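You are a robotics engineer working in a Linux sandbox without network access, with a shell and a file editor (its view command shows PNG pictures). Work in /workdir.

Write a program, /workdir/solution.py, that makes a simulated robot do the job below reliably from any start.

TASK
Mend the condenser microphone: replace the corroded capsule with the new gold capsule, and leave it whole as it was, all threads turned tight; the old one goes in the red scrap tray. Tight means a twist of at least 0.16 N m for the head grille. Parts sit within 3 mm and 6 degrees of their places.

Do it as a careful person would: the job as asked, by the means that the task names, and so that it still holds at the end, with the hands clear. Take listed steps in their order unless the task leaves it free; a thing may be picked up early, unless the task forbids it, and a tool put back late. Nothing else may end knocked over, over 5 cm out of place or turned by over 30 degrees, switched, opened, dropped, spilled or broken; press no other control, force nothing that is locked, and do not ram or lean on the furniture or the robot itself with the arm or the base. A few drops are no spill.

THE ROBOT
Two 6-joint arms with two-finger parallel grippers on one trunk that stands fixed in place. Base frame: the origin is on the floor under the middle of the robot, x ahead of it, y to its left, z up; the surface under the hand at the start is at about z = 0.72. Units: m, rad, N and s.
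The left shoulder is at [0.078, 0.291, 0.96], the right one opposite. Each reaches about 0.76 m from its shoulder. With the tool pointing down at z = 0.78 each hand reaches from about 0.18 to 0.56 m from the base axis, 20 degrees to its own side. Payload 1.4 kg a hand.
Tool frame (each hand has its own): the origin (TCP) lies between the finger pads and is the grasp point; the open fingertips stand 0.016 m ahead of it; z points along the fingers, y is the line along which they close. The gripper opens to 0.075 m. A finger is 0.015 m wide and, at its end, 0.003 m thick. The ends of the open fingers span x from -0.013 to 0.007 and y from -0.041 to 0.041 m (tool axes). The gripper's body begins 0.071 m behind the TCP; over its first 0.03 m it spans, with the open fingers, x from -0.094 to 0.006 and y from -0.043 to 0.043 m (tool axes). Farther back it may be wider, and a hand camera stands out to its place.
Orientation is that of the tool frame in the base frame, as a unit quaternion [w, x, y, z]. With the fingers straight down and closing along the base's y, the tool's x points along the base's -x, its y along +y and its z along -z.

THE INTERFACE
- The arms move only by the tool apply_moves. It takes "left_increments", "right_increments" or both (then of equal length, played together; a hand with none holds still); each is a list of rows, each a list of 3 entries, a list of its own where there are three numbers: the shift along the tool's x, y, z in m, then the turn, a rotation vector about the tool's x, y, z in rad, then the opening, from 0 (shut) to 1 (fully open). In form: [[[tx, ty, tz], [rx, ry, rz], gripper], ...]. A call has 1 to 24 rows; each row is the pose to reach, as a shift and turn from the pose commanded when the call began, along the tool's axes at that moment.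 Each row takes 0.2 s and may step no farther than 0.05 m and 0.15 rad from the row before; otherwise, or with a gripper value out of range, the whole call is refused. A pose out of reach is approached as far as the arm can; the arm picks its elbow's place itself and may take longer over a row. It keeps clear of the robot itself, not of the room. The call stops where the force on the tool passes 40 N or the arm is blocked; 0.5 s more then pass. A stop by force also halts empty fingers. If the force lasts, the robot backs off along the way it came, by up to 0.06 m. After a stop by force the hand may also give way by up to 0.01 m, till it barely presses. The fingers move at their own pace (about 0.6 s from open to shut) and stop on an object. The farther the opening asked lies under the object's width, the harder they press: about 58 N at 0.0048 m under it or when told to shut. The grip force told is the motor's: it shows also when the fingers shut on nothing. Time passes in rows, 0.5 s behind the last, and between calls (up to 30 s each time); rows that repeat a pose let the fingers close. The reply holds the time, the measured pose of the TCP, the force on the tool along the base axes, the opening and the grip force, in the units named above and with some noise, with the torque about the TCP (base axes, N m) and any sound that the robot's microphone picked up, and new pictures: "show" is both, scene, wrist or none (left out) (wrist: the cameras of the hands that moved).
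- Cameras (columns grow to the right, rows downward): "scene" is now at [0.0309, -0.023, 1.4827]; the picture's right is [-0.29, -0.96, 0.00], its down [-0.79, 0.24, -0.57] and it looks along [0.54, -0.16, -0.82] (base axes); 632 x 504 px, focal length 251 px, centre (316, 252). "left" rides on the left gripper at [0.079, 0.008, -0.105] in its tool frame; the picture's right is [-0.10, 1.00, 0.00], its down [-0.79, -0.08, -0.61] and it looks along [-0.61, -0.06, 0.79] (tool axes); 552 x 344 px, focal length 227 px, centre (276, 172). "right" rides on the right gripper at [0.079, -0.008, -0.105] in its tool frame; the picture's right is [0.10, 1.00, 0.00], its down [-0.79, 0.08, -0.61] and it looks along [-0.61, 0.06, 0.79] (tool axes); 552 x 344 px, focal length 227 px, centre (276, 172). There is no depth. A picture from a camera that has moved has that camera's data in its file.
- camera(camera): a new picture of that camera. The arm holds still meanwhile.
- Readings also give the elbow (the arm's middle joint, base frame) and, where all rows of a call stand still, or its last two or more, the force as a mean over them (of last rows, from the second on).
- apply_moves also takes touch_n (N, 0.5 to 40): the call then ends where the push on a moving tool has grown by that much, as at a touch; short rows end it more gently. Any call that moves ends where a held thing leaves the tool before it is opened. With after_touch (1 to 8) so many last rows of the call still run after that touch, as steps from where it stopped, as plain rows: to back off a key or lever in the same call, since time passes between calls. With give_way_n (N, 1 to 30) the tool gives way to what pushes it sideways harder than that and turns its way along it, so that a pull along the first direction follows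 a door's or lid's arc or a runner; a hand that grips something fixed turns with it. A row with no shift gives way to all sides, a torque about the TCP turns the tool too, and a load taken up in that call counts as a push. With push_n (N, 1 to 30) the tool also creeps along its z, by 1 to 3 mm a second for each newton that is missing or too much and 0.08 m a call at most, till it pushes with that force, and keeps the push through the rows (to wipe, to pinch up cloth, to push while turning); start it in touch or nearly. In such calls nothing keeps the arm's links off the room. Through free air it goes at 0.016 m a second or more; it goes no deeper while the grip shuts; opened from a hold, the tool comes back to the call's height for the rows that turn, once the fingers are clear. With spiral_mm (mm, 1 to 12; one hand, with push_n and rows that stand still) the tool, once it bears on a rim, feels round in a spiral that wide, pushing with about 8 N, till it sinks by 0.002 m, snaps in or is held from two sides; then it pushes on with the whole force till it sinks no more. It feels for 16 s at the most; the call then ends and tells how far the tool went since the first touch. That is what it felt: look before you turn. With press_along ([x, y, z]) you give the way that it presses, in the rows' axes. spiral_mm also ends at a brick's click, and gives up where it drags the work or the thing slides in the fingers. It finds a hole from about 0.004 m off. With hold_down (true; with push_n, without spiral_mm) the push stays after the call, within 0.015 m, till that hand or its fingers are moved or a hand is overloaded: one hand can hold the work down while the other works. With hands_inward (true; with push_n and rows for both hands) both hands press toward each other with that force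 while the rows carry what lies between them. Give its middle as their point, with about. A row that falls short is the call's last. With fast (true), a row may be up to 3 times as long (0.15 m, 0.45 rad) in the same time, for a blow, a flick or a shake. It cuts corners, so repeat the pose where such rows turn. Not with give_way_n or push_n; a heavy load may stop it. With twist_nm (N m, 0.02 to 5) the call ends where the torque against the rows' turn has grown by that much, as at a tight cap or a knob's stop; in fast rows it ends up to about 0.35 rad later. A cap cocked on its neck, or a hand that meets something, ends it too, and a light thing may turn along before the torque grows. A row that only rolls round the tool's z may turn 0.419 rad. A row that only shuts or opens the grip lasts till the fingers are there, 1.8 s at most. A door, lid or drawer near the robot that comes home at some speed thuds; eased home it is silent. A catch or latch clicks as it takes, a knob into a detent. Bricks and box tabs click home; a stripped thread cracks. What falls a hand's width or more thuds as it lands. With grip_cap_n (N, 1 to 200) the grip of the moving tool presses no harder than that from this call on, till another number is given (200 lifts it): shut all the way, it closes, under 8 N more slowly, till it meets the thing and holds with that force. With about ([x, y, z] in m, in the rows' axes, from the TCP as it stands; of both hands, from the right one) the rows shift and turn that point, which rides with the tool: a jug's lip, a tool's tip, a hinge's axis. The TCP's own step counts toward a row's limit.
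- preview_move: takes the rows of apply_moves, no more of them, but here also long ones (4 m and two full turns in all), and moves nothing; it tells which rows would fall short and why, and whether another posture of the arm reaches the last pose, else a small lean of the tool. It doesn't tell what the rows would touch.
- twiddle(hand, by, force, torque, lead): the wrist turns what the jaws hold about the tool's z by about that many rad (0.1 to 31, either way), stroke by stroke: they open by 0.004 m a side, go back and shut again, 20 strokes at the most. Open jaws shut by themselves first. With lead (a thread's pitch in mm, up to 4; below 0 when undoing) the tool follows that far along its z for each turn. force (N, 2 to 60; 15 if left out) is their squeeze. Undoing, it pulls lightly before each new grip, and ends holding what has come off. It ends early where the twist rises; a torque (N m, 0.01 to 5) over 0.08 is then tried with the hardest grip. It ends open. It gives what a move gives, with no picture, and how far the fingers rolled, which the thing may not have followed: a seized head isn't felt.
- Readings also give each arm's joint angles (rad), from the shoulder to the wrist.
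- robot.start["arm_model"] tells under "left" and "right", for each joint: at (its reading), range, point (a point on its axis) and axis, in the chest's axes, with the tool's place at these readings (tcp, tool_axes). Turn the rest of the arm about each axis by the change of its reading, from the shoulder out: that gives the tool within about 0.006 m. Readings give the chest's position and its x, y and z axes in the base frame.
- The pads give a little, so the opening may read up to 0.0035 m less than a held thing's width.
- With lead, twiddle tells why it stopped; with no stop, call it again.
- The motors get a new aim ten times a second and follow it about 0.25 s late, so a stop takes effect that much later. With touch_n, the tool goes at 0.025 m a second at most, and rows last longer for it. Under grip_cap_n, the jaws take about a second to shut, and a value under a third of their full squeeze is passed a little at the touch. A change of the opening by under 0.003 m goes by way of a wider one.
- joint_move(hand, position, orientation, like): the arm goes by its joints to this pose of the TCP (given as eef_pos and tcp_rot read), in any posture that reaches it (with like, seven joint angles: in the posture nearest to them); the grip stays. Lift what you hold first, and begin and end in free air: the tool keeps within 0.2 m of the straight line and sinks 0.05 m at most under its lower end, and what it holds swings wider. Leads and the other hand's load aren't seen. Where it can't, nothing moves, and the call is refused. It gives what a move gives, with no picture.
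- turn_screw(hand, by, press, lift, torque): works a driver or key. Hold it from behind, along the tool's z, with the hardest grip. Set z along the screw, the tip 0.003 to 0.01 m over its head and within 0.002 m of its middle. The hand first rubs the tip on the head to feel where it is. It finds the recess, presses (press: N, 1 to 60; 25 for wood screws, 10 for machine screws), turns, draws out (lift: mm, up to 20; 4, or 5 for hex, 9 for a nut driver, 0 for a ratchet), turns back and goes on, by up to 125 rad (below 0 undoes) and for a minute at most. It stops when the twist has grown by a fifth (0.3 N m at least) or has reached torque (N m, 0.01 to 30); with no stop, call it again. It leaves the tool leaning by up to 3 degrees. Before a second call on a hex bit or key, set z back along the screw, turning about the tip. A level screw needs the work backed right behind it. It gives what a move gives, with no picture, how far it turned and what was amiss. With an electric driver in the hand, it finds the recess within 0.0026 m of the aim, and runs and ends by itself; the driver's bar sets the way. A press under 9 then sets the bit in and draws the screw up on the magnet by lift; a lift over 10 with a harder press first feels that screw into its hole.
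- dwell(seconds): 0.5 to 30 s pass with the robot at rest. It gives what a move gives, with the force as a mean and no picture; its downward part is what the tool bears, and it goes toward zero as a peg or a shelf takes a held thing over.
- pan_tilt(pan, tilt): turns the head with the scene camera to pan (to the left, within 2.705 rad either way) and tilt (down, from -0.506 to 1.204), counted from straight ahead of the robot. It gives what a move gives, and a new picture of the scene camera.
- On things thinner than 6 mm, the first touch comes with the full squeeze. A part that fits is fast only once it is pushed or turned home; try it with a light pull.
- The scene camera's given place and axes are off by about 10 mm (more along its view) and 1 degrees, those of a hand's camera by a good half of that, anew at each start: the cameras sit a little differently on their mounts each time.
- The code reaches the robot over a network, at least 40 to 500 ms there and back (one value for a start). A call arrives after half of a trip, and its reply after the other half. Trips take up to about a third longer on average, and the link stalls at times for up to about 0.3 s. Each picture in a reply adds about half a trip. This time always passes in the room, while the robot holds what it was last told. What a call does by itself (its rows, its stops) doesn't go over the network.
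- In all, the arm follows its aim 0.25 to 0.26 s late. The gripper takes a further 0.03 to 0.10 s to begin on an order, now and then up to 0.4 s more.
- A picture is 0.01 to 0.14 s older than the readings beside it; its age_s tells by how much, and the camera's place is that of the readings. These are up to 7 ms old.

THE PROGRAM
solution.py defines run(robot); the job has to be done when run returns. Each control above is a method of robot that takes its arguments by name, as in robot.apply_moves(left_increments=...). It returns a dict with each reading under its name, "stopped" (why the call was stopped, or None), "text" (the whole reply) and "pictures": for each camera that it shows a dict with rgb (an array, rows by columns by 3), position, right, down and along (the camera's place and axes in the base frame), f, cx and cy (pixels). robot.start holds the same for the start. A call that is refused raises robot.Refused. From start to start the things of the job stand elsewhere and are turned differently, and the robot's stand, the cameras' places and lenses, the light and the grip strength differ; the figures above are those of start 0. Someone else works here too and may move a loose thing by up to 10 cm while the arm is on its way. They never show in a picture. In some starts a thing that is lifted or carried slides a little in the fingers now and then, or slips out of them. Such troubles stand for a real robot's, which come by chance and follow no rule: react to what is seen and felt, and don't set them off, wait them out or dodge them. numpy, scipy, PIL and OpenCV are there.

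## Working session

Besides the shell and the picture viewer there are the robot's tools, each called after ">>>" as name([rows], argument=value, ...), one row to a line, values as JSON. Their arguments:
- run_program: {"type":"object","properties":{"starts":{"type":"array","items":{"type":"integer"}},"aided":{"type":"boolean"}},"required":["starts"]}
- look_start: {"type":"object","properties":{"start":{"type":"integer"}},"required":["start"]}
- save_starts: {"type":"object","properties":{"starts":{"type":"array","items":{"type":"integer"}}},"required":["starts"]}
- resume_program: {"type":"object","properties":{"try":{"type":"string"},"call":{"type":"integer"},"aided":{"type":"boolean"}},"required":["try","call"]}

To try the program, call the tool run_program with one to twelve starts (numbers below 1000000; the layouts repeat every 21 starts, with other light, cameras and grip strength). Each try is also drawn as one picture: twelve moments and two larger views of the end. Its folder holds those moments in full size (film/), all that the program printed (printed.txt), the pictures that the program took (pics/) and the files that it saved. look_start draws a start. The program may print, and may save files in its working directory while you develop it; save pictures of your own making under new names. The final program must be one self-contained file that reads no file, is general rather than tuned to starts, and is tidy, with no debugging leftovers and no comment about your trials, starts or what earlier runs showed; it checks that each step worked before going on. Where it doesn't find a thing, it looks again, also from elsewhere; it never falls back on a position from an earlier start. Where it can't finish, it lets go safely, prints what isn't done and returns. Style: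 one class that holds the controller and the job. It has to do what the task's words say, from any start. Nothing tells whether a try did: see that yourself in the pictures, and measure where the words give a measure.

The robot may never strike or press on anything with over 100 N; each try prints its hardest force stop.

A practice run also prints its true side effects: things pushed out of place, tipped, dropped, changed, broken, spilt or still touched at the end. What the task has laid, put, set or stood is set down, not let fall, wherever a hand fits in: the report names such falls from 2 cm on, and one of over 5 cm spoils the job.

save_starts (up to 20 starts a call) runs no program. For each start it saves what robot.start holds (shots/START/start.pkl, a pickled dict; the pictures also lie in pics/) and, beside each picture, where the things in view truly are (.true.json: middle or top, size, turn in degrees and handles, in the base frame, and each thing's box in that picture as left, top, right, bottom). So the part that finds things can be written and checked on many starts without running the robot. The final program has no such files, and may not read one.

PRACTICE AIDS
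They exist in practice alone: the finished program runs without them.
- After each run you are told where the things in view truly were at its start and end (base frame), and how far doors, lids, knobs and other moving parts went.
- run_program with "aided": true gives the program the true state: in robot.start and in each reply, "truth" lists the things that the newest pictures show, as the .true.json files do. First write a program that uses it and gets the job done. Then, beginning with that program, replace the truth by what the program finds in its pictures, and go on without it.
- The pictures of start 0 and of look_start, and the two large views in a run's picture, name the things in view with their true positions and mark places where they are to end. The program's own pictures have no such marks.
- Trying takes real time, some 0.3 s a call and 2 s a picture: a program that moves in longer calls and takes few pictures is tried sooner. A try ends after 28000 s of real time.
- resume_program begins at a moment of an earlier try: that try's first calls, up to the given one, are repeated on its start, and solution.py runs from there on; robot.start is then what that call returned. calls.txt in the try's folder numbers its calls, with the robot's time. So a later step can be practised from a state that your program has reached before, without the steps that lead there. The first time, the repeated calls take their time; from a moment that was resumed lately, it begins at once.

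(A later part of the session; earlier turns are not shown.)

```bash
cd /workdir && cat sol/50_find.py sol/60_plan.py
```

```text
    # ------------------------------------------------------------------ finding things

    def others(self, *these):
        return [thing for thing in self.things
                if thing.p is not None and thing.on not in ("hand", "lost") and all(thing is not one for one in these)]

    def riders(self, thing):
        return [other for other in self.others() if thing is self.mic and other.on in ("mic", "thread")]

    @staticmethod
    def stain(name, colour):
        """How well colours (relative to the table's) fit the name, from 0 to 1."""
        r, g, b = np.moveaxis(colour, -1, 0)
        yellow, red, light = (r - b) / (r + b + 0.2), (r - g) / (r + g + 0.2), (r + g + b) / 3
        if name == "gold":
            return ramp(yellow, 0.27, 0.42) * ramp(red, 0.28, 0.2)
        if name == "red":
            return ramp(red, 0.18, 0.28)
        if name == "dark":
            return ramp(light, 0.7, 0.5) * ramp(np.abs(yellow), 0.25, 0.15) * ramp(red, 0.2, 0.1)
        return ramp(light, 0.45, 0.6) * ramp(np.abs(yellow), 0.14, 0.08)

    def stain_map(self, name, views, height, others):
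        """The stain on the level plane at this height over the table, and how many views show each cell."""
        total, count = np.zeros(GRID.shape[:2]), np.zeros(GRID.shape[:2])
        for view in views:
            clear = (view.off_hand > 3).astype(np.uint8)
            for thing in others + view.load:
                skin = thing.p + thing.shape.skin @ thing.R.T
                if ((skin - view.p) @ view.R[:, 2]).min() > 0.02:
                    cv2.fillConvexPoly(clear, cv2.convexHull(self.project(view, skin).astype(np.int32)), 0)
            pixels = self.project(view, GRID + UP * (self.level + height))
            seen = self.sample(cv2.erode(clear, np.ones((5, 5), np.uint8)), pixels) > 0
            total += seen * self.stain(name, self.sample(view.colour, pixels))
            count += seen
        return total / np.maximum(count, 1), count

    def shows(self, view, spot, margin=8):
        pixel = self.project(view, spot)
        inside = np.all((pixel > margin) & (pixel < 2 * view.centre - margin))
        return inside and self.sample(view.off_hand, pixel[None])[0] > margin / 2

    def snap_to(self, guess, views, others, reach):
        """Slide a guess over the table onto its edges; returns the score."""
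        step = max(1.6 * min(np.linalg.norm(view.p - guess.p) / view.f for view in views), reach / 14)
        marks = np.arange(-reach, reach + step, step)
        shift, score = self.slide(guess, views, lattice(marks, marks, [0.0]), others)
        guess.p = guess.p + shift
        return score

    def search(self, thing, views, near=None):
        """The best match of a loose thing on the table, in any way that it can rest; None if it is not there."""
        others, guesses = self.others(thing, *self.riders(thing)), []
        wanted = self.table if near is None else np.linalg.norm(GRID - near * [1, 1, 0], axis=2) < 0.16
        for height, tilt, headings in thing.rests:
            share, count = self.stain_map(thing.stain, views, height + thing.heart, others)
            size = np.median(np.linalg.norm(thing.shape.skin[:, :2], axis=1)) / CELL / 2
            score = ndimage.gaussian_filter(share * count / (count + 0.15 * len(views)), size) * wanted
            peaks = np.argwhere((score == ndimage.maximum_filter(score, 9)) & (score > max(0.15, 0.5 * score.max())))
            for peak in sorted(map(tuple, peaks), key=lambda peak: -score[peak])[:4]:
                spot = GRID[peak] + UP * (self.level + height)
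                close = sorted((view for view in views if self.shows(view, spot)),
                               key=lambda view: np.linalg.norm(view.p - spot))[:5]
                for yaw in np.arange(headings if close else 0) * np.pi / 8:
                    guess = Record(shape=thing.shape, p=spot, R=turn(UP * yaw) @ turn(tilt), views=close)
                    guess.score = self.snap_to(guess, close, others, 4 * size * CELL)
                    guesses.append(guess)
        guesses.sort(key=lambda guess: -guess.score)
        fits = [self.fit(guess, guess.views, [0.01, 0.01, 0.001, 0.01, 0.01, 0.3], others) for guess in guesses[:6]]
        for fit in fits:
            pixels = [self.project(view, fit.p + UP * thing.heart + lattice(*[[-0.002, 0.002]] * 3)) for view in fit.views]
            stain = max(self.stain(thing.stain, self.sample(view.colour, spots)).max() for view, spots in zip(fit.views, pixels))
            fit.score = fit.support * (0.5 + 0.5 * stain)
        best = max(fits, key=lambda fit: fit.score, default=None)
        return best if best and best.score > 0.5 else None

    def search_tray(self, views):
        """Update the tray's place from as much of it as the views show; False if that is too little."""
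        share, count = self.stain_map("red", views, TRAY[2] / 2, self.others())
        evidence = ((2 * share - 1) * (count > 0)).astype(np.float32)
        marks, best = np.arange(-24, 25) * CELL, Record(score=0.25)
        drift = 0 if self.tray.p is None else 0.3 * np.linalg.norm(GRID - self.tray.p * [1, 1, 0], axis=2)
        for yaw in np.arange(24) * np.pi / 24:
            local = np.abs(lattice(marks, marks, [0.0]) @ turn(UP * yaw))
            inside = np.all(local < TRAY / 2 + 0.004, axis=1).reshape(len(marks), -1).astype(np.float32)
            score = cv2.GaussianBlur(cv2.filter2D(evidence, -1, inside / inside.sum()), (0, 0), 1.5) - drift
            if score.max() > best.score:
                best = Record(score=score.max(), p=GRID.reshape(-1, 3)[score.argmax()] + UP * self.level, R=turn(UP * yaw))
        if best.score > 0.25:
            self.tray.p, self.tray.R = best.p, best.R
        return best.score > 0.25

    def read_badge(self, view):
        """The heading of the microphone's front badge, if this view shows the whole of it."""
        angles = bearing(view.p - self.mic.p) + np.radians(np.arange(-70, 71))
        outward = np.c_[np.cos(angles), np.sin(angles), 0 * angles]
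        heights = np.array([0.049, 0.057, 0.0585, 0.069, 0.0705, 0.078])
        pixels = self.project(view, self.mic.p + (0.026 * outward[:, None] + heights[:, None] * UP) @ self.mic.R.T)
        light = self.sample(view.colour[..., 0], pixels)
        shade = light[:, 1:-1].mean(1) / (light[:, [0, -1]].mean(1) + 0.02)
        steps = np.gradient(ndimage.gaussian_filter1d(shade, 2))
        first = (steps[58:] - steps[:-58]).argmax()
        if self.sample(view.off_hand, pixels[first:first + 59]).min() < 3 or shade[first + 5:first + 54].mean() > 0.7:
            return None
        return angles[first + 29] if min(steps[first + 58], -steps[first]) > 0.015 else None

    def note_facing(self, views):
        angles = [angle for angle in map(self.read_badge, views) if angle is not None]
        if angles:
            self.facing = bearing(np.median([heading(angle) for angle in angles], axis=0))

    def map_table(self, arm, views):
        """Note the table's extent and all that stands on it besides the things of the job."""
        share, count = self.stain_map("plain", views, 0.005, self.others())
        labels, _ = ndimage.label((share > 0.6) & (count > 0))
        plain = labels == np.bincount(labels.ravel())[1:].argmax() + 1
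        extent = np.zeros(plain.shape, np.uint8)
        cv2.fillConvexPoly(extent, cv2.convexHull(np.argwhere(plain)[:, ::-1].astype(np.int32)), 1)
        self.table = extent > 0
        low = GRID[ndimage.binary_erosion(self.table, iterations=2) & (share < 0.35) & (count > 1)] + UP * (self.level + 0.018)
        tall = arm.landmarks[np.all((arm.landmarks > (0.3, -0.5, self.level + 0.03)) & (arm.landmarks < (0.9, 0.6, 1.05)), axis=1)]
        tall = np.unique(np.round(tall / 0.01), axis=0) * 0.01
        tall = tall[cKDTree(tall).query(tall, 5)[0][:, -1] < 0.03] if len(tall) > 5 else tall
        tall = tall[np.linalg.norm((tall - self.mic.p)[:, :2], axis=1) > 0.06]
        margins = lattice([-0.015], [-0.04, 0, 0.04], [-0.03, 0.02])
        self.clutter = np.vstack([low, (tall[:, None] + margins).reshape(-1, 3)])
        for thing, radius in ((self.mic, 0.066), (self.gold, 0.026), (self.tray, 0.11)):
            if thing.p is not None:
                self.clutter = self.clutter[np.linalg.norm((self.clutter - thing.p)[:, :2], axis=1) > radius]

    # ------------------------------------------------------------------ keeping track

    def look(self, arm):
        view = self.develop(self.view_of(arm.side, self.play(arm, [arm.command], show="wrist")))
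        if arm.load:
            self.gauge_hold(arm, view)
        return view

    @staticmethod
    def held(arm, p, R):
        """The hand's load with the tool at this pose."""
        return Record(shape=arm.load.shape, p=p + R @ arm.hold.p, R=R @ arm.hold.R)

    def gauge_hold(self, arm, view):
        """Measure how the load lies in the fingers: as it was grasped, unless it has plainly slid."""
        def in_tool(fit):
            return Record(p=(fit.p - view.tool_p) @ view.tool_R, R=view.tool_R.T @ fit.R, support=fit.support)

        marks, others, arm.hold = np.arange(-0.012, 0.0125, 0.001), self.others(), arm.grasped
        shifts, slack = lattice(marks, [0.0], marks) @ view.tool_R.T, [0.004, 0.0007, 0.004, *arm.load.play]
        fits = [self.fit(self.held(arm, view.tool_p, view.tool_R), [view], slack, others, view.tool_R)]
        for pitch in (0.0, -0.07, 0.07, -0.15, 0.15, -0.3, 0.3):
            guess = self.held(arm, view.tool_p, view.tool_R)
            guess.R = turn(view.tool_R[:, 1] * pitch) @ guess.R
            guess.p = guess.p + self.slide(guess, [view], shifts, others)[0]
            fits.append(self.fit(guess, [view], np.multiply(slack, [1, 1, 1, 1, 2, 1]), others, view.tool_R))
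        best = max(fits, key=lambda fit: fit.support + 0.08 * (fit is fits[0]))
        if best.support > FAIR_FIT:
            arm.hold = in_tool(best)
            arm.grasped = arm.grasped if best is fits[0] and arm.load is self.grille else arm.hold
        arm.hold.support = best.support
        view.load = [self.held(arm, view.tool_p, view.tool_R)]

    def put(self, thing, fit, on="table"):
        """Note a thing's new pose; what sits on it goes along."""
        for rider in self.riders(thing):
            rider.p = rider.p + (fit.p - thing.p) + (fit.R - thing.R) @ UP * rider.seat
        thing.p, thing.R, thing.on = fit.p, fit.R, on

    def track(self, thing, view):
        """Refit a thing that should be on the table at its known place; False if it is not."""
        guess, others = Record(**vars(thing)), self.others(thing)
        guess.R, tilt = (np.eye(3), 0.018) if thing is self.mic else (guess.R, 0.008)
        slack = [0.005, 0.005, 0.003, tilt, tilt, 0.2]
        fits = [self.fit(guess, [view], slack, others)]
        self.snap_to(guess, [view], others, 0.012)
        best = max(fits + [self.fit(guess, [view], slack, others)], key=lambda fit: fit.support)
        if best.support < FAIR_FIT:
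            return False
        self.put(thing, best)
        if thing is self.mic:
            self.note_facing([view])
        return True

    def track_rider(self, thing, view):
        """Refit a thing that should sit on the microphone; False if it does not."""
        if thing is not self.grille:
            seats = [(UP * thing.seat, turn(UP * yaw)) for yaw in (bearing(thing.R[:, 0]), *np.arange(8) * np.pi / 8)]
        else:
            seats = [(UP * height, np.eye(3)) for height in (GRILLE_SEAT, thing.seat)]
        if thing is self.grille and thing.on != "thread":
            seats += [(UP * thing.seat + 0.009 * heading(yaw), turn(0.2 * cross(UP, heading(yaw)))) for yaw in np.arange(8) * np.pi / 4]
        fits = [self.fit(Record(shape=thing.shape, p=self.mic.p + self.mic.R @ p, R=self.mic.R @ R), [view],
                         [0.0005 + p[0] ** 2 * 30, 0.0005 + p[1] ** 2 * 30, 0.003, 0.02, 0.02, 0.3], self.others(thing)) for p, R in seats]
        best = max(fits, key=lambda fit: fit.support + 0.03 * (fit is fits[0]))
        if best.support > FAIR_FIT:
            self.put(thing, best, thing.on if thing.on == "thread" else "mic")
        return best.support > FAIR_FIT

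    def confirm(self, arm, thing):
        """Look at a thing and refit it; a setback if it is no longer where it was."""
        view = self.look(arm)
        base = self.mic if thing.on in ("mic", "thread") else thing
        if not self.track(base, view):
            fit = self.search(base, [view], near=base.p)
            if fit and fit.score > 0.65:
                self.put(base, fit)
            else:
                base.on = "lost"
            raise self.Setback(f"the {base.name} is not where it was")
        if base is not thing and not self.track_rider(thing, view):
            thing.on = "lost"
            raise self.Setback(f"the {thing.name} is not on the microphone")
        return view

    def lookouts(self):
        """Look over the table from more and more places, with a loaded hand or else with both in turn."""
        for arm in [self.carrier()] if self.carrier() else self.arms.values():
            self.take_over(arm)
            views = []
            for batch in LOOKOUTS:
                for index in batch:
                    self.go(arm, self.survey_joints(arm, *SURVEY[index]), FULL_OPEN)
                    views.append(self.look(arm))
                yield views

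    def lies_in_tray(self, views):
        share, count = self.stain_map("dark", views, 0.012, self.others(self.old))
        inside = np.all(np.abs((GRID - self.tray.p) @ self.tray.R)[..., :2] < TRAY[:2] / 2 - 0.012, axis=2)
        return (share * (count > 0))[inside].sum() * CELL ** 2 > 2e-4

    def find_tray(self):
        if not any(self.search_tray(views) for views in self.lookouts()):
            raise self.Trouble("the scrap tray cannot be found")

    def find(self, thing):
        """Look for a thing whose place is no longer known."""
        for views in self.lookouts():
            if thing is self.old and self.search_tray(views) and self.lies_in_tray(views):
                thing.on, thing.p, thing.home = "tray", None, True
                return
            fit = self.search(thing, views)
            if fit and fit.score > (0.6 if len(views) < 9 else 0.5):
                self.put(thing, fit)
                return self.note_facing(views if thing is self.mic else [])
            if thing is not self.mic and any(self.track(self.mic, view) and self.track_rider(thing, view) for view in views):
                return
        raise self.Setback(f"the {thing.name} cannot be found")

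    # ------------------------------------------------------------------ planning

    def hand_points(self, arm, q, opening):
        """Spheres (middles and radii) that cover the hand, its camera and the forearm."""
        p, R, _, places = self.chain(arm, q + arm.offsets)
        finger = FINGER_WIRES + [0, opening / 2, 0]
        hand = np.vstack([finger, finger * [1, -1, 1], PALM_WIRES, np.linspace((0.02, 0, -0.12), arm.camera_at, 3)])
        links = np.vstack([places[3:], np.linspace(places[2], places[3], 5)])
        radii = np.r_[np.zeros(2 * len(finger)), np.full(len(PALM_WIRES), 0.006), 0.02, 0.02, 0.028, np.full(8, 0.045)]
        return np.vstack([p + hand @ R.T, links]) + arm.shift, radii

    def obstacles(self, arm, ignored=None):
        clouds = [self.clutter] + [thing.p + thing.shape.skin @ thing.R.T for thing in self.things
                                   if thing.p is not None and thing.on != "hand" and thing is not ignored]
        if self.facing is not None:
            clouds.append(self.mic.p + KNOB @ turn(UP * self.facing).T)
        if self.tray.p is not None:
            corners = np.array([(1, 1, 2), (1, -1, 2), (-1, -1, 2), (-1, 1, 2), (1, 1, 2)]) * TRAY / 2
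            clouds += [self.tray.p + np.linspace(a, b, 20) @ self.tray.R.T for a, b in zip(corners, corners[1:])]
        clouds += [self.hand_points(other, self.park_joints(other), FULL_OPEN)[0] for other in self.arms.values() if other is not arm]
        return cKDTree(np.vstack(clouds))

    def clearance(self, arm, q, opening, obstacles, loaded=False):
        """The least gaps of the hand (and its load) to the obstacles and to the table."""
        points, radii = self.hand_points(arm, q, opening)
        if loaded:
            load = self.held(arm, *self.pose(arm, q))
            points = np.vstack([points, load.p + load.shape.skin @ load.R.T])
            radii = np.r_[radii, np.zeros(len(load.shape.skin))]
        stand = np.max([points[:, 0] - 0.18, np.abs(points[:, 1]) - 0.45, points[:, 2] - 0.875], axis=0)
        gaps = np.minimum(obstacles.query(points, distance_upper_bound=0.08)[0], stand) - radii
        return min(gaps.min(), 0.035), (points[:, 2] - radii).min() - self.level

    def go(self, arm, goal, opening=None):
        """Travel to these joint readings by a route that keeps clear of everything."""
        obstacles, loaded = self.obstacles(arm), arm.load is not None
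        width = arm.load.width if loaded else FULL_OPEN

        def room(q):
            return min(self.clearance(arm, q, width, obstacles, loaded))

        if room(self.joints(arm)) < 0.01:
            self.lift(arm, 0.07)
        start = self.joints(arm)
        hub = self.survey_joints(arm, *SURVEY[0])
        routes = [[goal]] + [[start - SHOULDER * a, goal - SHOULDER * b, goal] for a, b in
                             ((0, 0.12), (0.12, 0), (0.12, 0.12), (0.25, 0.25), (0.4, 0.4))]
        routes += [[start - SHOULDER * a, hub, goal - SHOULDER * a, goal] for a in (0, 0.15, 0.3)]
        enough, best = min(0.028, room(start) - 0.003, room(goal) - 0.003), (-1.0, None)
        for route in routes:
            gap = min(room(q) for a, b in zip([start] + route, route)
                      for q in np.linspace(a, b, 2 + int(np.abs(b - a).max() / 0.06)))
            best = max(best, (gap, route), key=lambda pair: pair[0])
            if gap > enough:
                break
        if best[0] < min(enough, 0.005):
            raise self.Trouble(f"no free way for the {arm.side} arm")
        grip = None if loaded or opening is None else opening / FULL_OPEN
        self.travel(arm, np.array(best[1]) + arm.droop, 0.028 if loaded else 0.035, grip=grip)

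    def park_joints(self, arm):
        return self.survey_joints(arm, *SURVEY[-1])

    def carrier(self):
        return next((arm for arm in self.arms.values() if arm.load), None)

    def take_over(self, arm):
        """Make this the working arm: the other one parks, and this one is calibrated if need be."""
        for other in self.arms.values():
            if other is not arm and np.abs(other.command - self.park_joints(other)).max() > 0.1:
                self.go(other, self.park_joints(other))
        if not arm.calibrated:
            views = self.calibrate(arm)
            guess = self.search(self.mic, views, near=self.mic.p) or self.mic
            arm.shift = self.mic.p - self.fit(guess, views, [0.02] * 3 + [0.005] * 3, self.others(self.mic)).p
            arm.shift = np.clip(arm.shift, -0.045, 0.045)

    @staticmethod
    def tool_pose(p, R, hold):
        """The tool's pose that puts a thing, held like this, at p and R."""
        return p - R @ hold.R.T @ hold.p, R @ hold.R.T

    def awkwardness(self, arm, p, R):
        """A quick measure of how far a tool pose is from the arm's easy postures."""
        out = unit((p - arm.points[0]) * [1, 1, 0])
        side = cross(UP, out)
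        lean, swing = np.arctan2(R[:, 2] @ out, -R[2, 2]), np.arcsin(np.clip(R[:, 2] @ side, -1, 1))
        roll = np.arctan2(R[:, 0] @ side, R[:, 1] @ side)
        wrist = np.linalg.norm(p + R @ [-0.044, 0, -0.166] - arm.points[0] - 0.04 * UP)
        camera = (p + R @ arm.camera_at)[2] - self.level
        if abs(roll) > 2.15 or not -1.1 < lean < 1.7 or wrist > 0.62 or camera < 0.03:
            return np.inf
        return 0.2 * roll ** 2 + swing ** 2 + 0.6 * (lean - 0.35) ** 2

    def stance(self, arm, p, R, opening, obstacles):
        """The joint readings for a tool pose and the risk of working there; None if it cannot be taken."""
        q = self.solve(arm, p, R, margin=0.08)
        if q is None:
            return None
        gap, height = self.clearance(arm, q, opening, obstacles)
        if gap < 0.004 or height < 0.001:
            return None
        margin = np.minimum(q - arm.limits[:, 0], arm.limits[:, 1] - q).min()
        risk = 2 * ramp(gap, 0.02, 0.004) + 0.5 * ramp(height, 0.008, 0.001) + ramp(margin, 0.25, 0.08) + 2.5 * ramp(q[2], 0.8, 0.3)
        return Record(q=q, cost=risk + self.awkwardness(arm, p, R))

    def holds(self, thing):
        """The ways to hold a thing across its round outside: its pose in the tool's axes, and a cost."""
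        if thing is self.grille:
            ways = [(spin, 0.0, lean, (-0.008, 0, depth), 30 * (depth + 0.008))
                    for spin in np.arange(16) * np.pi / 8 for lean in np.arange(-0.3, 2.8, 0.2) for depth in (-0.008, 0.004)]
            ways += [(spin, 0.0, 0.0, ROLL_AXIS, 0.3) for spin in np.arange(16) * np.pi / 8]
        else:
            ways = [(spin, tip, lean, (-0.002, 0, depth), 1.2 * abs(tip) + 150 * (depth - 0.004))
                    for spin in (np.pi / 2, -np.pi / 2) for tip in np.arange(-0.6, 0.7, 0.2)
                    for lean in np.arange(-0.4, 1.9, 0.15) for depth in (0.004, 0.011)]
        return [Record(p=np.array(spot), R=(turn([0, tip, 0]) @ tool_axes(spin, lean)).T,
                       cost=cost + 0.5 * abs(lean - 0.35) + 1.5 * ramp(lean, 0.6, 1.4) + self.doubt * self.random.random())
                for spin, tip, lean, spot, cost in ways]

    def best_goal(self, arm, thing, hold, goals, obstacles, limit=np.inf):
        """The cheapest of the poses offered by goals() at which the thing can be let go from this hold."""
        options, best = [], None
        for cost, p, R in goals(arm, thing, hold):
            tool = self.tool_pose(p, R, hold)
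            options.append((cost + self.awkwardness(arm, *tool), cost, tool, p, R))
        for estimate, cost, tool, p, R in sorted(options, key=lambda option: option[0]):
            if estimate >= limit:
                break
            stance = self.stance(arm, *tool, min(thing.opening, thing.width + 0.016), obstacles)
            if stance and stance.cost + cost < limit:
                limit = stance.cost + cost
                best = Record(q=stance.q, p=p, R=R, cost=limit)
        return best

    def plan(self, arm, thing, goals, pose=None):
        """The best hold by which the arm can take the thing (from this pose, if given) to a goal, or None."""
        pose, obstacles = pose or thing, self.obstacles(arm, thing)
        options = [(hold.cost + self.awkwardness(arm, *self.tool_pose(pose.p, pose.R, hold)), hold) for hold in self.holds(thing)]
        best, limit = None, 12.0
        for estimate, hold in sorted(options, key=lambda option: option[0]):
            if estimate >= limit:
                break
            stance = self.stance(arm, *self.tool_pose(pose.p, pose.R, hold), thing.opening, obstacles)
            goal = stance and self.best_goal(arm, thing, hold, goals, obstacles, limit - stance.cost - hold.cost)
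            if goal and all(self.clearance(arm, q, thing.opening, obstacles)[0] > 0.003
                            for q in self.way_out(arm, stance.q, 0.06, spacing=0.03)):
                limit = goal.cost + stance.cost + hold.cost
                best = Record(arm=arm, hold=hold, cost=limit)
        return best

    def free_spots(self, thing, middle, count):
        """Bare places of the table near middle, each with a cost, that leave room round the other things."""
        spots = GRID[::5, ::5][ndimage.binary_erosion(self.table, iterations=15)[::5, ::5]] + UP * self.level
        points = self.obstacles(self.left, thing).data
        room = cKDTree(points[points[:, 2] < self.level + 0.1, :2]).query(spots[:, :2])[0]
        cost = 4 * np.linalg.norm((spots - middle)[:, :2], axis=1) + 2 * ramp(room, 0.11, 0.05)
        if self.gold.on == "table" and thing is not self.gold:
            cost += 2 * ramp(np.linalg.norm((spots - self.gold.p)[:, :2], axis=1), 0.22, 0.08)
        cost[room < 0.05], chosen = np.inf, []
        while len(chosen) < count and np.isfinite(cost.min()):
            chosen.append((cost.min(), spots[cost.argmin()]))
            cost[np.linalg.norm(spots - chosen[-1][1], axis=1) < 0.06] = np.inf
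        return chosen

    def rest_poses(self, thing, middle, count):
        return [(cost + 2 * kind, spot + UP * height, turn(UP * yaw) @ turn(tilt))
                for cost, spot in self.free_spots(thing, middle, count)
                for kind, (height, tilt, _) in enumerate(thing.rests[:2]) for yaw in np.arange(16) * np.pi / 8]

    def plan_halfway(self, thing, goals):
        """A first move onto a bare place of the table, from which one of the arms can go on to a goal."""
        for first in self.arms.values():
            for second in self.arms.values():
                middle = np.array([0.38, 0.45 * (first.points[0, 1] + second.points[0, 1]), 0])
                poses = sorted(self.rest_poses(thing, middle, 3)[::2], key=lambda pose: pose[0])
                for pose in poses:
                    def there(*_, pose=pose):
                        return [pose]
                    plan = self.plan(first, thing, there)
                    if plan and self.plan(second, thing, goals, Record(p=pose[1], R=pose[2])):
                        return plan, there
        raise self.Trouble(f"no way to bring the {thing.name} to its place")

    def aside(self, arm, thing, _):
        return self.rest_poses(thing, np.array([0.38, 0.5 * arm.points[0, 1], 0]), 8)

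    def in_tray(self, arm, thing, hold):
        """Poses that lay a capsule down in the tray, the more tipped over the better."""
        out, poses = unit((self.tray.p - arm.points[0]) * [1, 1, 0]), []
        for nearer, swing, lean in lattice([0.0, 0.012, 0.024], [0.0, -0.7, 0.7], [-0.2, 0.0, 0.25, 0.5, 0.7]):
            R = tool_axes(bearing(out) + swing, lean) @ hold.R
            spot = self.tray.p - nearer * out + UP * (0.004 - (thing.shape.skin @ R[2]).min())
            poses.append((2500 * nearer ** 2 + 0.4 * ramp(R[2, 2], 0.6, 0.9) + 3 * ramp(R[2, 2], 0.9, 0.97), spot, R))
        return poses

    def in_socket(self, _, thing, hold):
        """The capsule seated with either face to the front; failing that at any turn, to be taken anew from there."""
        hidden = 3 * ramp(hold.R[0, 2], 0.0, 0.3)
        return [(hidden + 4 * (step % 8 > 0), self.mic.p + self.mic.R[:, 2] * thing.seat,
                 self.mic.R @ turn(UP * (self.facing + (step + 4) * np.pi / 8))) for step in range(0, 16, 8 if thing.on == "mic" else 1)]

    def on_boss(self, arm, thing, hold):
        """The grille on the start of its thread, if it is held so that the wrist's roll turns it."""
        if arm is not self.left or np.any(np.abs(hold.p - ROLL_AXIS) > (0.004, 0.004, 0.007)) or hold.R[2, 2] > -0.9985:
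            return []
        return [(0.0, self.mic.p + self.mic.R[:, 2] * thing.seat, self.mic.R @ turn(UP * yaw)) for yaw in np.arange(32) * np.pi / 16]
```

```bash
cd /workdir && cat sol/70_job.py
```

```text
    # ------------------------------------------------------------------ picking and placing

    def come_down(self, arm, q, rise, pivot=np.zeros(3)):
        """Glide in to these readings from about rise before them."""
        self.glide(arm, self.way_out(arm, q, rise, pivot)[::-1])

    def lift(self, arm, rise, upward=False):
        self.glide(arm, self.way_out(arm, self.joints(arm), rise, upward=upward)[1:])

    def reach_for(self, arm, thing, hold):
        q = self.solve(arm, *self.tool_pose(thing.p, thing.R, hold))
        if q is None:
            raise self.Setback(f"the {thing.name} is out of reach")
        return q

    def grasp(self, arm, thing):
        self.set_grip(arm, 0, thing.squeeze)
        if abs(self.state[arm.side + "_width"] - thing.width) > 0.0045:
            raise self.Setback(f"the fingers did not close on the {thing.name}")

    def take(self, arm, thing):
        """Note that the thing is now in the hand."""
        p, R = self.pose(arm)
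        arm.hold = arm.grasped = Record(p=(thing.p - p) @ R, R=R.T @ thing.R, support=1.0)
        arm.load, thing.on = thing, "hand"

    def let_go(self, arm, on, width):
        self.relax(arm)
        thing, pose = arm.load, self.held(arm, *self.pose(arm))
        thing.p, thing.R, thing.on, arm.load = pose.p, pose.R, on, None
        self.set_grip(arm, width)

    def pick(self, arm, thing, hold):
        rise = 0.075 if thing is self.grille else 0.06
        self.go(arm, self.way_out(arm, self.reach_for(arm, thing, hold), rise, hold.p)[-1], thing.opening)
        self.confirm(arm, thing)
        self.come_down(arm, self.reach_for(arm, thing, hold), rise, hold.p)
        for _ in range(3):
            view = self.confirm(arm, thing)
            q = self.reach_for(arm, thing, hold)
            if np.linalg.norm(((thing.p - view.tool_p) @ view.tool_R - hold.p) * [0.8, 1, 0.7]) < 0.002:
                break
            self.settle(arm, q, 0.0018, 2)
        self.grasp(arm, thing)
        self.take(arm, thing)
        self.lift(arm, rise)
        self.look(arm)

    def choose_plan(self, thing, goals):
        """The left arm's plan, unless it is poor and the right arm has a clearly better one."""
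        left = self.plan(self.left, thing, goals)
        if left and left.cost < 2.5:
            return left
        right = self.plan(self.arms["right"], thing, goals)
        return right if right and (not left or right.cost + 1.5 < left.cost) else left

    def bring(self, thing, goals, finish):
        """One leg of bringing a thing to one of its goals; finish(arm, goals) puts it there."""
        if thing.on != "hand":
            plan = self.choose_plan(thing, goals)
            if plan is None:
                (plan, goals), finish = self.plan_halfway(thing, goals), self.set_down
            self.take_over(plan.arm)
            self.pick(plan.arm, thing, plan.hold)
        arm = self.carrier()
        if arm.hold.support < FAIR_FIT or not self.best_goal(arm, thing, arm.hold, goals, self.obstacles(arm)):
            goals, finish = self.aside, self.set_down
        finish(arm, goals)

    def goal_for(self, arm, goals):
        goal = self.best_goal(arm, arm.load, arm.hold, goals, self.obstacles(arm))
        if goal is None:
            raise self.Setback(f"the {arm.load.name} cannot be put down as it is held")
        return goal

    def hover(self, arm, goals, rise):
        self.go(arm, self.way_out(arm, self.goal_for(arm, goals).q, rise)[-1])

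    def land(self, arm, goals, on):
        """Lower the load until it rests, let go and rise."""
        goal = self.goal_for(arm, goals)
        self.come_down(arm, self.way_out(arm, goal.q, 0.007)[-1], 0.045)
        self.look(arm)
        load = self.held(arm, *self.pose(arm))
        gap = (load.p + load.shape.skin @ load.R.T)[:, 2].min() - (goal.p + load.shape.skin @ goal.R.T)[:, 2].min()
        self.lower(arm, max(gap, 0) + 0.003)
        self.let_go(arm, on, min(arm.load.opening, arm.load.width + 0.02))
        self.lift(arm, 0.075)

    def set_down(self, arm, goals):
        thing = arm.load
        self.hover(arm, goals, 0.055)
        self.land(arm, goals, "table")
        thing.R = turn(UP * bearing(thing.R[:, 0])) if thing.R[2, 2] > 0.98 else thing.R
        self.confirm(arm, thing)

    def scrap(self, arm, goals):
        self.hover(arm, goals, 0.07)
        before = self.tray.p
        if not self.search_tray([self.look(arm)]) or np.linalg.norm(self.tray.p - before) > 0.025:
            self.find_tray()
            raise self.Setback("the scrap tray is not where it was")
        self.land(arm, goals, "lost")
        self.set_grip(arm, FULL_OPEN)
        if self.lies_in_tray([self.look(arm)]):
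            self.old.on, self.old.p, self.old.home = "tray", None, True

    # ------------------------------------------------------------------ fitting parts to the microphone

    def latched(self):
        """Whether a capsule was last heard to snap in rather than to pop out."""
        return self.heard.rfind("snap") > self.heard.rfind("pop")

    def off_axis(self, arm, q=None):
        """Where the foot of the load is in the microphone's own axes."""
        p, R = self.pose(arm, q)
        return (p + R @ self.foot(arm) - self.mic.p) @ self.mic.R

    def entry_joints(self, arm, goal, entry):
        """The readings at which the load, turned as at the goal, has its foot on the axis at the height entry."""
        p = self.mic.p + self.mic.R[:, 2] * entry - goal.R[:, 2] * arm.load.shape.skin[:, 2].min()
        q = self.solve(arm, *self.tool_pose(p, goal.R, arm.hold), goal.q)
        return goal.q if q is None else q

    def entry_miss(self, arm, entry):
        """By how much the foot would miss the axis if the shoulder alone lowered it to the height entry."""
        q = self.joints(arm)
        for _ in range(3):
            q[1] += (self.off_axis(arm, q)[2] - entry) / self.lever(arm, q)
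        return self.off_axis(arm, q)[:2]

    def trim(self, arm, entry):
        """Take out the last of the miss with the wrist alone."""
        wrist = np.array([0, 0, 0, 1, 1, 0])
        for _ in range(5):
            miss, q = self.entry_miss(arm, entry), self.joints(arm)
            if np.linalg.norm(miss) < 0.0009:
                break
            steps = np.array([(self.off_axis(arm, q + 0.001 * np.eye(6)[k]) - self.off_axis(arm, q)) / 0.001 for k in (1, 3, 4)])
            change = np.linalg.solve(steps.T, -np.r_[miss, 0.0])
            target = q + np.r_[0, 0, 0, change[1:], 0]
            self.shake_in(arm, np.where(wrist, target + (arm.command - q) / 2, arm.command), wrist)

    def line_up(self, arm, goals, entry):
        """Hold the load a little over the height entry, so that the shoulder will lower it onto the axis."""
        goal = self.goal_for(arm, goals)
        for _ in range(3):
            q = self.entry_joints(arm, goal, entry)
            self.settle(arm, q - SHOULDER * 0.009 / self.lever(arm, q), 0.002, 2)
            self.confirm(arm, self.mic)
            goal = goal if arm.load is self.grille else self.goal_for(arm, goals)
            twist = rotvec_of(self.held(arm, *self.pose(arm)).R.T @ goal.R)
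            if (np.linalg.norm(self.entry_miss(arm, entry)) < 0.003 and self.off_axis(arm)[2] > entry + 0.003
                    and np.linalg.norm(twist * [1, 1, arm.load is not self.grille]) < 0.035):
                break
        if arm.hold.support < FAIR_FIT:
            raise self.Setback(f"the {arm.load.name} cannot be made out in the fingers")
        self.trim(arm, entry)

    def approach_mic(self, arm, goals, rise, entry):
        """Look down on the microphone from above it, then bring the load near the height entry."""
        p, R = self.pose(arm, self.way_out(arm, self.goal_for(arm, goals).q, rise)[-1])
        lean = np.arccos(-R[2, 2])
        if lean > 0.6:
            steep = turn(unit(cross(UP, R[:, 2])) * (lean - 0.4)) @ R
            stance = self.stance(arm, p + 0.01 * UP, steep, arm.load.width, self.obstacles(arm))
            if stance:
                self.go(arm, stance.q)
                self.confirm(arm, self.mic)
        self.hover(arm, goals, rise)
        if lean <= 0.6:
            self.confirm(arm, self.mic)
        q = self.entry_joints(arm, self.goal_for(arm, goals), entry)
        self.come_down(arm, self.way_out(arm, q, 0.011)[-1], rise - 0.018)

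    def enter(self, arm, goals, entry, inside):
        """Lower the load's foot past the height entry, feeling round unless it gets down to inside."""
        self.line_up(arm, goals, entry)
        self.lower(arm, self.off_axis(arm)[2] - entry + 0.006)
        if self.off_axis(arm)[2] > inside:
            self.press(arm, 2)
            self.wiggle(arm)

    def push_home(self, arm):
        for force in (4, 6, 9):
            self.press(arm, force)
            if self.latched() or self.off_axis(arm)[2] > SOCKET_TOP - 0.002:
                break
        return self.latched()

    def plug_in(self, arm, goals):
        self.approach_mic(arm, goals, 0.045, SOCKET_TOP)
        for _ in range(4):
            self.enter(arm, goals, SOCKET_TOP, SOCKET_TOP - 0.004)
            if self.push_home(arm):
                break
            self.lift(arm, 0.014)
            self.confirm(arm, self.mic)
        else:
            raise self.Setback("the gold capsule does not go into its socket")
        self.let_go(arm, "mic", self.gold.opening)
        self.lift(arm, 0.04)
        self.confirm(arm, self.gold)
        turned = wrap(bearing(self.gold.R[:, 1]) - self.facing, np.pi)
        self.gold.home = abs(turned) < 0.06

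    def put_on(self, arm, goals):
        """Set the grille on the boss, and keep hold of it until its thread has caught."""
        self.approach_mic(arm, goals, 0.075, BOSS_TOP)
        for _ in range(4):
            self.enter(arm, goals, BOSS_TOP, THREAD_START)
            self.confirm(arm, self.mic)
            foot, start = self.off_axis(arm), arm.command[5]
            if foot[2] < BOSS_TOP + 0.0015 and np.linalg.norm(foot[:2]) < 0.0025:
                self.wound = 0.0
                self.screw(arm, start - 1.5)
                if not self.comes_free(arm):
                    return self.let_go(arm, "thread", FULL_OPEN)
                self.roll(arm, start)
            self.lift(arm, 0.01)
        raise self.Setback("the grille does not go onto its thread")

    # ------------------------------------------------------------------ the thread

    def turning_joints(self, arm):
        """The readings, at no roll, that put the wrist's roll axis on the microphone's."""
        R = tool_axes(bearing(self.mic.p - arm.points[0]))
        q = self.solve(arm, self.mic.p + self.mic.R[:, 2] * GRILLE_SEAT - R @ ROLL_AXIS, R)
        if q is None:
            raise self.Trouble("the microphone stands out of reach")
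        return q * (1 - ROLL)

    def off_grille(self, arm):
        """How far the wrist's roll axis is from its place for turning the grille."""
        p, R = self.pose(arm)
        return p + R @ ROLL_AXIS - self.mic.p - self.mic.R[:, 2] * GRILLE_SEAT

    def straddle(self, arm):
        """Bring the open fingers round the grille on the microphone."""
        if np.linalg.norm(self.off_grille(arm)) > 0.015:
            self.take_over(arm)
            self.go(arm, self.way_out(arm, self.turning_joints(arm), 0.075, ROLL_AXIS)[-1], FULL_OPEN)
            self.confirm(arm, self.grille)
            self.come_down(arm, self.turning_joints(arm), 0.075, ROLL_AXIS)
        else:
            self.swing(arm, 0.0)
        self.confirm(arm, self.mic)
        self.settle(arm, self.turning_joints(arm))

    def roll(self, arm, angle, step=0.138, **options):
        """Turn the wrist alone, to this angle."""
        count = 1 + int(abs(angle - arm.command[5]) / step)
        path = np.linspace(arm.command, arm.command * (1 - ROLL) + ROLL * angle, count + 1)[1:]
        return self.play(arm, path, about=ROLL_AXIS.tolist(), **options)

    def screw(self, arm, angle, *arguments, **options):
        """Roll with the grille in the fingers, keeping count of how far it is on its thread."""
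        before = self.joints(arm)[5]
        reply = self.roll(arm, angle, *arguments, **options)
        self.wound += before - self.joints(arm)[5]
        return reply

    def swing(self, arm, angle):
        if arm.grip < 1:
            self.set_grip(arm, FULL_OPEN)
        self.roll(arm, angle, 0.35, fast=True)

    def grip_anew(self, arm, angle):
        self.swing(arm, angle)
        if np.linalg.norm(self.off_grille(arm) / [0.006, 0.006, 0.003]) > 1:
            self.settle(arm, self.turning_joints(arm) + ROLL * angle, 0.0015, 2)
        self.grasp(arm, self.grille)

    def comes_free(self, arm):
        """Pull lightly on the grille by the shoulder, and tell whether it follows."""
        self.relax(arm)
        rest, lever, height = arm.command, self.lever(arm, arm.command), self.off_grille(arm)[2]
        for share in (0.4, 0.7, 1.0):
            pull = min(5.5 * lever / STIFFNESS[1], 0.012 / lever)
            self.play(arm, [rest - SHOULDER * (FRICTION[1] + share * pull)] * 2)
            if self.off_grille(arm)[2] > height + 0.0032:
                return True
        self.play(arm, [rest] * 2)
        return False

    def unscrew(self):
        arm = self.left
        self.straddle(arm)
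        self.wound, self.jammed = min(self.wound, THREAD_TURN), False
        while self.wound > -THREAD_TURN:
            self.grip_anew(arm, -1.9)
            if self.wound < 1.3:
                self.screw(arm, 0.0)
                if self.comes_free(arm):
                    break
            self.screw(arm, 1.9)
        else:
            raise self.Trouble("the grille does not come off")
        self.grille.p, self.grille.R = self.mic.p + UP * (self.grille.seat + 0.004), np.eye(3)
        self.grille.p[:2] += self.off_grille(arm)[:2] / 2
        self.take(arm, self.grille)
        self.lift(arm, 0.066)
        self.confirm(arm, self.old if self.old.on == "mic" else self.mic)
        if self.facing is None:
            self.facing = bearing(self.old.R[:, 1])

    def screw_down(self):
        """Turn the grille home: briskly while its thread runs free, slowly near the end."""
        arm, twist = self.left, 0.0
        self.straddle(arm)
        while twist < TIGHT and self.wound < THREAD_TURN + 4:
            if arm.grip == 1 or arm.command[5] < -1.6:
                self.grip_anew(arm, 1.65)
            free = THREAD_TURN - 0.6 - self.wound
            span, step, limit = (free, 0.138, 0.25) if free > 0.2 else (0.85, 0.036, 0.13)
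            stopped = self.screw(arm, max(self.joints(arm)[5] - span, -1.65), step, twist_nm=limit)["stopped"]
            if stopped or self.wound > THREAD_TURN + 0.5:
                twist = self.tighten(arm)
        self.swing(arm, 0.0)
        self.lift(arm, 0.075)
        view = self.look(arm)
        self.jammed = twist < TIGHT or (self.track(self.mic, view) and self.track_rider(self.grille, view)
                                        and (self.grille.p - self.mic.p) @ self.mic.R[:, 2] > GRILLE_SEAT + 0.002)
        if self.jammed:
            raise self.Setback("the grille is not tight on its seat")
        self.grille.home = True

    def tighten(self, arm):
        """Wind the wrist's spring up against the grille in small steps; returns the most twist that it bore.

        The hand bears down a little meanwhile, so that the microphone holds still on the table."""
        self.press(arm, 3)
        twists = []
        for _ in range(8):
            self.screw(arm, self.joints(arm)[5] - 0.097)
            self.play(arm, [arm.command])
            twists.append(STIFFNESS[5] * (self.joints(arm)[5] - arm.command[5] - FRICTION[5]))
            if twists[-1] > 1.4 * TIGHT or twists[-1] < 0.06:
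                break
        self.relax(arm)
        return max(twists)

    # ------------------------------------------------------------------ the job

    def survey(self):
        right = self.arms["right"]
        self.travel(right, self.park_joints(right))
        views = self.calibrate(self.left)
        for rise in (0.0, -0.01, 0.01):
            self.level = TABLE + rise
            guess = self.search(self.mic, views)
            if guess:
                break
        else:
            raise self.Trouble("the microphone cannot be found")
        self.put(self.mic, self.fit(guess, guess.views, [0.01] * 3 + [0.005] * 3))
        self.level, self.mic.shape = self.mic.p[2], self.make_shape(BODY)
        self.grille.p, self.old.p = self.mic.p + UP * GRILLE_SEAT, self.mic.p + UP * CAPSULE_SEAT
        self.note_facing(views)
        guess = self.search(self.gold, views)
        if guess:
            self.put(self.gold, guess)
        self.search_tray(views)
        self.map_table(self.left, views)

    def advance(self):
        """Do what the job needs next."""
        lost = [thing for thing in self.things if thing.on == "lost"]
        self.gold.home &= self.latched()
        if lost and (lost[0] is self.mic or not self.carrier()):
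            self.find(lost[0])
        elif self.tray.p is None:
            self.find_tray()
        elif self.grille.on == "thread" and self.gold.home and not self.jammed:
            self.screw_down()
        elif self.grille.on == "thread":
            self.unscrew()
        elif self.gold.home:
            self.bring(self.grille, self.on_boss, self.put_on)
        elif self.grille.on in ("hand", "mic"):
            self.bring(self.grille, self.aside, self.set_down)
        elif not self.old.home:
            self.bring(self.old, self.in_tray, self.scrap)
        else:
            self.bring(self.gold, self.in_socket, self.plug_in)

    def retreat(self):
        """Take a hand that is down among the things up and out of them."""
        for arm in self.arms.values():
            if not arm.load and arm.grip < 0.1:
                self.set_grip(arm, FULL_OPEN)
            for upward in (False, True):
                depth = self.level + 0.2 - self.pose(arm)[0][2]
                if depth > 0.01:
                    self.lift(arm, depth if upward else min(depth, 0.06), upward)

    def stand_clear(self):
        self.retreat()
        if self.carrier():
            self.set_down(self.carrier(), self.aside)
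        for arm in self.arms.values():
            if arm.calibrated:
                self.go(arm, self.park_joints(arm), FULL_OPEN)

    def work(self):
        self.survey()
        setbacks = 0
        for _ in range(40):
            try:
                if self.doubt:
                    self.retreat()
                self.advance()
                self.doubt = 0
            except self.Setback as setback:
                self.doubt, setbacks = self.doubt + 0.5, setbacks + 1
                if self.doubt > 3 or setbacks > 12:
                    raise
                print(f"Trying again: {setback}.")
            if self.grille.home:
                return

    def mend(self):
        for step in (self.work, self.stand_clear):
            try:
                step()
            except (self.Trouble, self.robot.Refused) as trouble:
                print(f"Stopping: {trouble}.")
        for thing, task in ((self.old, "in the scrap tray"), (self.gold, "seated"), (self.grille, "screwed back on tight")):
            print(f"The {thing.name} is {task}." if thing.home else f"Not done: the {thing.name} is not {task}.")
```

```bash
cd /workdir && cat dev/devkit.py dev/job.py dev/mk.sh dev/res.py tmp/t7.py tmp/ed.py
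```

```text
import pickle, time, traceback
np.set_printoptions(precision=4,suppress=True,linewidth=220)
TN={'microphone':('microphone body',0.0565),'grille':('head grille',0.0),'corroded capsule':('corroded capsule',-0.0075),'gold capsule':('gold capsule',-0.0075)}
class Dev(MicrophoneMender):
    def __init__(s,robot,resume=None,out=None):
        resume=resume or globals().get('RESUME')
        s._base=resume['call'] if resume else 0; s._log=[['start',{},robot.start]]; s._out=out or open('dev.txt','w'); s._snaps={}; s._depth=0; s._t0=time.process_time()
        s._resumed=bool(resume)
        if resume:
            s.__dict__.update(pickle.loads(resume['state'])); s.robot=robot; s.state=robot.start
        else: super().__init__(robot)
    def n(s): return s._base+len(s._log)-1
    def snap(s): s._snaps.setdefault(s.n(),pickle.dumps({k:v for k,v in s.__dict__.items() if k not in ('robot','state') and not k.startswith('_')}))
    def say(s,*a): print(f'[{s.n()} t={s.state["time"]:.0f}]'+' '*s._depth,*a,file=s._out); s._out.flush()
    def call(s,name,**k):
        if s.state['time']>globals().get('CAP',1000) or s.__dict__.get('_setbacks',0)>globals().get('MAXSET',4): raise RuntimeError('dev cap')
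        r=super().call(name,**k)
        s._log.append([name,k,r])
        x=[l for l in r['text'].split('\n') if not l.startswith(('left_','right_','chest','head pan','time')) and l.strip() and 'picture' not in l.lower() and 'joints allow' not in l]
        if x: s.say('>',name,' | '.join(x)[:300])
        return r
    def rep(s,arm,tag=''):
        h=arm.side; r=s.state; p,R=s.pose(arm)
        s.say(tag,'p',p,'z',R[:,2].round(3),'dq',((arm.command-s.joints(arm))*1000).round().astype(int),'roll',round(s.joints(arm)[5],3),'F',r[h+'_contact_force'],'w',r[h+'_width'])
    def truth(s,name,fresh=False):
        for _,_,r in reversed(s._log):
            for t in r.get('truth',[]) or []:
                if t['name']==name and 'centre' in t: return t
            if fresh and r.get('pictures'): return None
    def vs(s,name,p,R):
        tn,h=TN[name]; t=s.truth(tn,True)
        if not t: return 'notruth'
        return f"T{t['centre']} y{t['yaw']} t{t['tilt']} d{((p+R[:,2]*h-t['centre'])*1000).round(1)} yaw{np.degrees(bearing(R[:,0])):.0f} tilt{np.degrees(np.arccos(np.clip(R[2,2],-1,1))):.1f}"
    def save(s):
        s.snap(); pickle.dump(dict(base=s._base,log=s._log,snaps=s._snaps),open('log.pkl','wb'))
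    def survey(s):
        if s._resumed: return
        super().survey(); s.say('SURVEY',s.level,'mic',s.vs('microphone',s.mic.p,s.mic.R),'gold',s.gold.p,'tray',s.tray.p,'cpu',round(time.process_time()-s._t0))
    def advance(s):
        s.snap(); s.say('== ADVANCE',[(t.name[:4],t.on,t.home) for t in s.things],'cpu',round(time.process_time()-s._t0))
        try: super().advance()
        except s.Trouble as e: s.say('!!',type(e).__name__,e); s._setbacks=s.__dict__.get('_setbacks',0)+1; raise
    def fit(s,*a,**k):
        f=super().fit(*a,**k); s.__dict__.setdefault('_fits',[]).append(f.support); return f
    def sup(s): 
        x=np.round(s.__dict__.get('_fits',[]),2); s._fits=[]; return f'sup {x.max():.2f}' if len(x) else 'sup -'
    def track(s,thing,view):
        s.sup(); b=thing.p; r=super().track(thing,view); s.say('track',thing.name,r,s.sup(),'moved',((thing.p-b)*1000).round(1),s.vs(thing.name,thing.p,thing.R)); return r
    def track_rider(s,thing,view):
        s.sup(); r=super().track_rider(thing,view); s.say('rider',thing.name,r,s.sup(),'rel',((thing.p-s.mic.p)@s.mic.R*1000).round(1),s.vs(thing.name,thing.p,thing.R)); return r
    def gauge_hold(s,arm,view):
        s.sup(); super().gauge_hold(arm,view); l=view.load[0]; s.say('hold',arm.load.name,s.sup(),(arm.hold.p*1000).round(1),'up',arm.hold.R[:,2].round(3),s.vs(arm.load.name,l.p,l.R))
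    def search(s,thing,views,near=None):
        r=super().search(thing,views,near); s.say('search',thing.name,len(views),r and (round(r.score,2),r.p,s.vs(thing.name,r.p,r.R))); return r
    def read_badge(s,view):
        r=super().read_badge(view); r is not None and s.say('badge yaw',round(np.degrees(wrap(r+np.pi/2)),1)); return r
    def plan(s,arm,thing,goals,pose=None):
        t=time.process_time(); r=super().plan(arm,thing,goals,pose)
        if pose is None and goals.__name__!='there': s.say('plan',arm.side,thing.name,goals.__name__,r and (round(r.cost,2),r.hold.p,r.hold.R[:,2].round(2)),f'{time.process_time()-t:.1f}s')
        return r
def _trace(name,after):
    f=getattr(MicrophoneMender,name,None)
    if f is None: return
    def g(s,*a,**k):
        d=[x.side if hasattr(x,'side') else x.name if hasattr(x,'name') else round(x,4) if isinstance(x,float) else x if isinstance(x,(int,str)) else '' for x in a]
        if not after and name!='take_over': s.say(name,*d)
        s._depth+=1
        try: r=f(s,*a,**k)
        finally: s._depth-=1
        arm=a[0] if a and hasattr(a[0],'side') else None
        if after and arm:
            x=''
            if name in('trim','lower','wiggle','press','line_up') and arm.load and s.mic.p is not None and np.linalg.norm(s.off_axis(arm)[:2])<0.02: x=f'foot {(s.off_axis(arm)*1000).round(1)}'
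            if name=='trim': x+=f' miss {(s.entry_miss(arm,a[1])*1000).round(2)}'
            if name=='settle': x=f'miss {((s.pose(arm,a[1])[0]-s.pose(arm)[0])*1000).round(1)}'
            s.rep(arm,f"{name} {' '.join(map(str,d[1:]))} {x} {'' if r is None or isinstance(r,dict) else r}")
        elif after: s.say(name,*d,'->',r)
        return r
    setattr(Dev,name,g)
for _n in 'pick set_down scrap plug_in put_on unscrew screw_down straddle find take_over land enter stand_clear plan_halfway approach_mic retreat find_tray'.split(): _trace(_n,False)
for _n in 'go come_down lift settle grasp lower press wiggle trim roll comes_free tighten let_go search_tray lies_in_tray'.split(): _trace(_n,True)
def run(robot):
    s=Dev(robot)
    try: experiment(s)
    except Exception:
        s.say(traceback.format_exc()); print('EXC',traceback.format_exc()[-600:])
    finally: s.say('END cpu',round(time.process_time()-s._t0)); s.save()
def experiment(s):
    s.mend()
#!/bin/bash
cd /workdir; cat sol/*.py dev/devkit.py "$@" > solution.py; python -c "import ast;ast.parse(open('solution.py').read())"
# usage: res.py RUN CALL  -> tmp/resume.py
import sys,pickle
run,n=sys.argv[1],int(sys.argv[2])
D=pickle.load(open(f'{run}/log.pkl','rb')); print(sorted(D['snaps']))
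open('tmp/resume.py','w').write(f"\nRESUME=dict(call={n},state={D['snaps'][n]!r})\n")
import sys; sys.path.insert(0,'dev')
from sv import *
import time
def sv2(r):
    m,V=views_of(r[5:]); V=[v for k,v in V.items() if k>0]; L=m.left
    L.droop=np.zeros(6); L.white=m.table_colour(V); T={}
    for v in V: m.develop(v); T.update(v.truth)
    L.landmarks=pickle.load(open(f'tmp/lm_{r[9:]}.pkl','rb'))
    g=m.search(m.mic,V); m.put(m.mic,m.fit(g,g.views,[.01]*3+[.005]*3)); m.level=m.mic.p[2]
    m.note_facing(V)
    m.put(m.gold,m.search(m.gold,V)); m.search_tray(V); m.map_table(L,V)
    return m,V,T
def desc(m,arm,p,R):
    out=unit((p-arm.points[0])*[1,1,0]); side=cross(UP,out)
    return f'lean{np.arctan2(R[:,2]@out,-R[2,2]):.2f} sw{R[:,2]@side:.2f} roll{np.arctan2(R[:,0]@side,R[:,1]@side):.2f}'
def show(m,tag,thing,goals):
    t=time.time(); pl=m.choose_plan(thing,goals)
    if not pl: print('  ',tag,'NONE',round(time.time()-t,1)); return
    arm=pl.arm
    g=m.best_goal(arm,thing,pl.hold,goals,m.obstacles(arm,thing))
    print('  ',tag,arm.side,f'cost {pl.cost:.2f} t{time.time()-t:.1f} hold',pl.hold.p[2],'up',pl.hold.R[:,2].round(2),'pick',desc(m,arm,*m.tool_pose(thing.p,thing.R,pl.hold)),'put',desc(m,arm,*m.tool_pose(g.p,g.R,pl.hold)),g.p.round(3),'tilt',round(np.arccos(min(1,g.R[2,2])),2),'yaw',round(np.degrees(wrap(bearing(g.R[:,1])-m.facing,np.pi)))); return g
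if __name__=='__main__':
  for r in SV:
    try: m,V,T=sv2(r)
    except Exception as e: print(r,'ERR',e); continue
    L=m.left; print(r,m.mic.p,m.gold.p,m.facing and round(np.degrees(wrap(m.facing+np.pi/2)-np.radians(T['microphone body']['yaw']))))
    q=m.turning_joints(L); w=m.way_out(L,q,0.075,ROLL_AXIS); print('   turn',q,'hover',w[-1],desc(m,L,*m.pose(L,w[-1])))
    m.mic.shape=m.make_shape(BODY); m.facing=np.radians(T['microphone body']['yaw']-90)
    m.old.p=m.mic.p+UP*CAPSULE_SEAT; m.old.R=Rz(m.facing-np.pi/2)
    p,R=m.pose(L,q); hold=Record(p=ROLL_AXIS,R=R.T); t=time.time()
    g=m.best_goal(L,m.grille,hold,m.aside,m.obstacles(L)); print('   aside',g.p,g.cost,desc(m,L,*m.pose(L,g.q)),round(time.time()-t,1))
    m.grille.p,m.grille.R,m.grille.on=g.p,g.R,'table'
    show(m,'old',m.old,m.in_tray); m.old.p=None
    g=show(m,'gold',m.gold,m.in_socket); m.gold.p=m.mic.p+UP*CAPSULE_SEAT; m.gold.on='mic'
    if g and abs(wrap(bearing(g.R[:,1])-m.facing,np.pi))>0.05:
        m.gold.R=g.R; show(m,'gold2',m.gold,m.in_socket)
    show(m,'grille',m.grille,m.on_boss)
import re
def sub(f,a,b,count=1):
    p='/workdir/sol/'+f; s=open(p).read()
    assert a in s,(f,a)
    assert count!=1 or s.count(a)==1,(f,a,s.count(a))
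    open(p,'w').write(s.replace(a,b))
def method(f,name,new):
    """replace a whole method (new may hold several methods or be empty)"""
    p='/workdir/sol/'+f; s=open(p).read()
    m=re.search(r'(    @staticmethod\n)?    def '+name+r'\(.*?(?=\n    def |\n    @staticmethod|\n    # ------|\Z)',s,re.S)
    assert m,(f,name)
    new=new.strip('\n')
    s=s[:m.start()]+(new+'\n' if new else '')+s[m.end()+(0 if new else 1):]
    open(p,'w').write(s)
```

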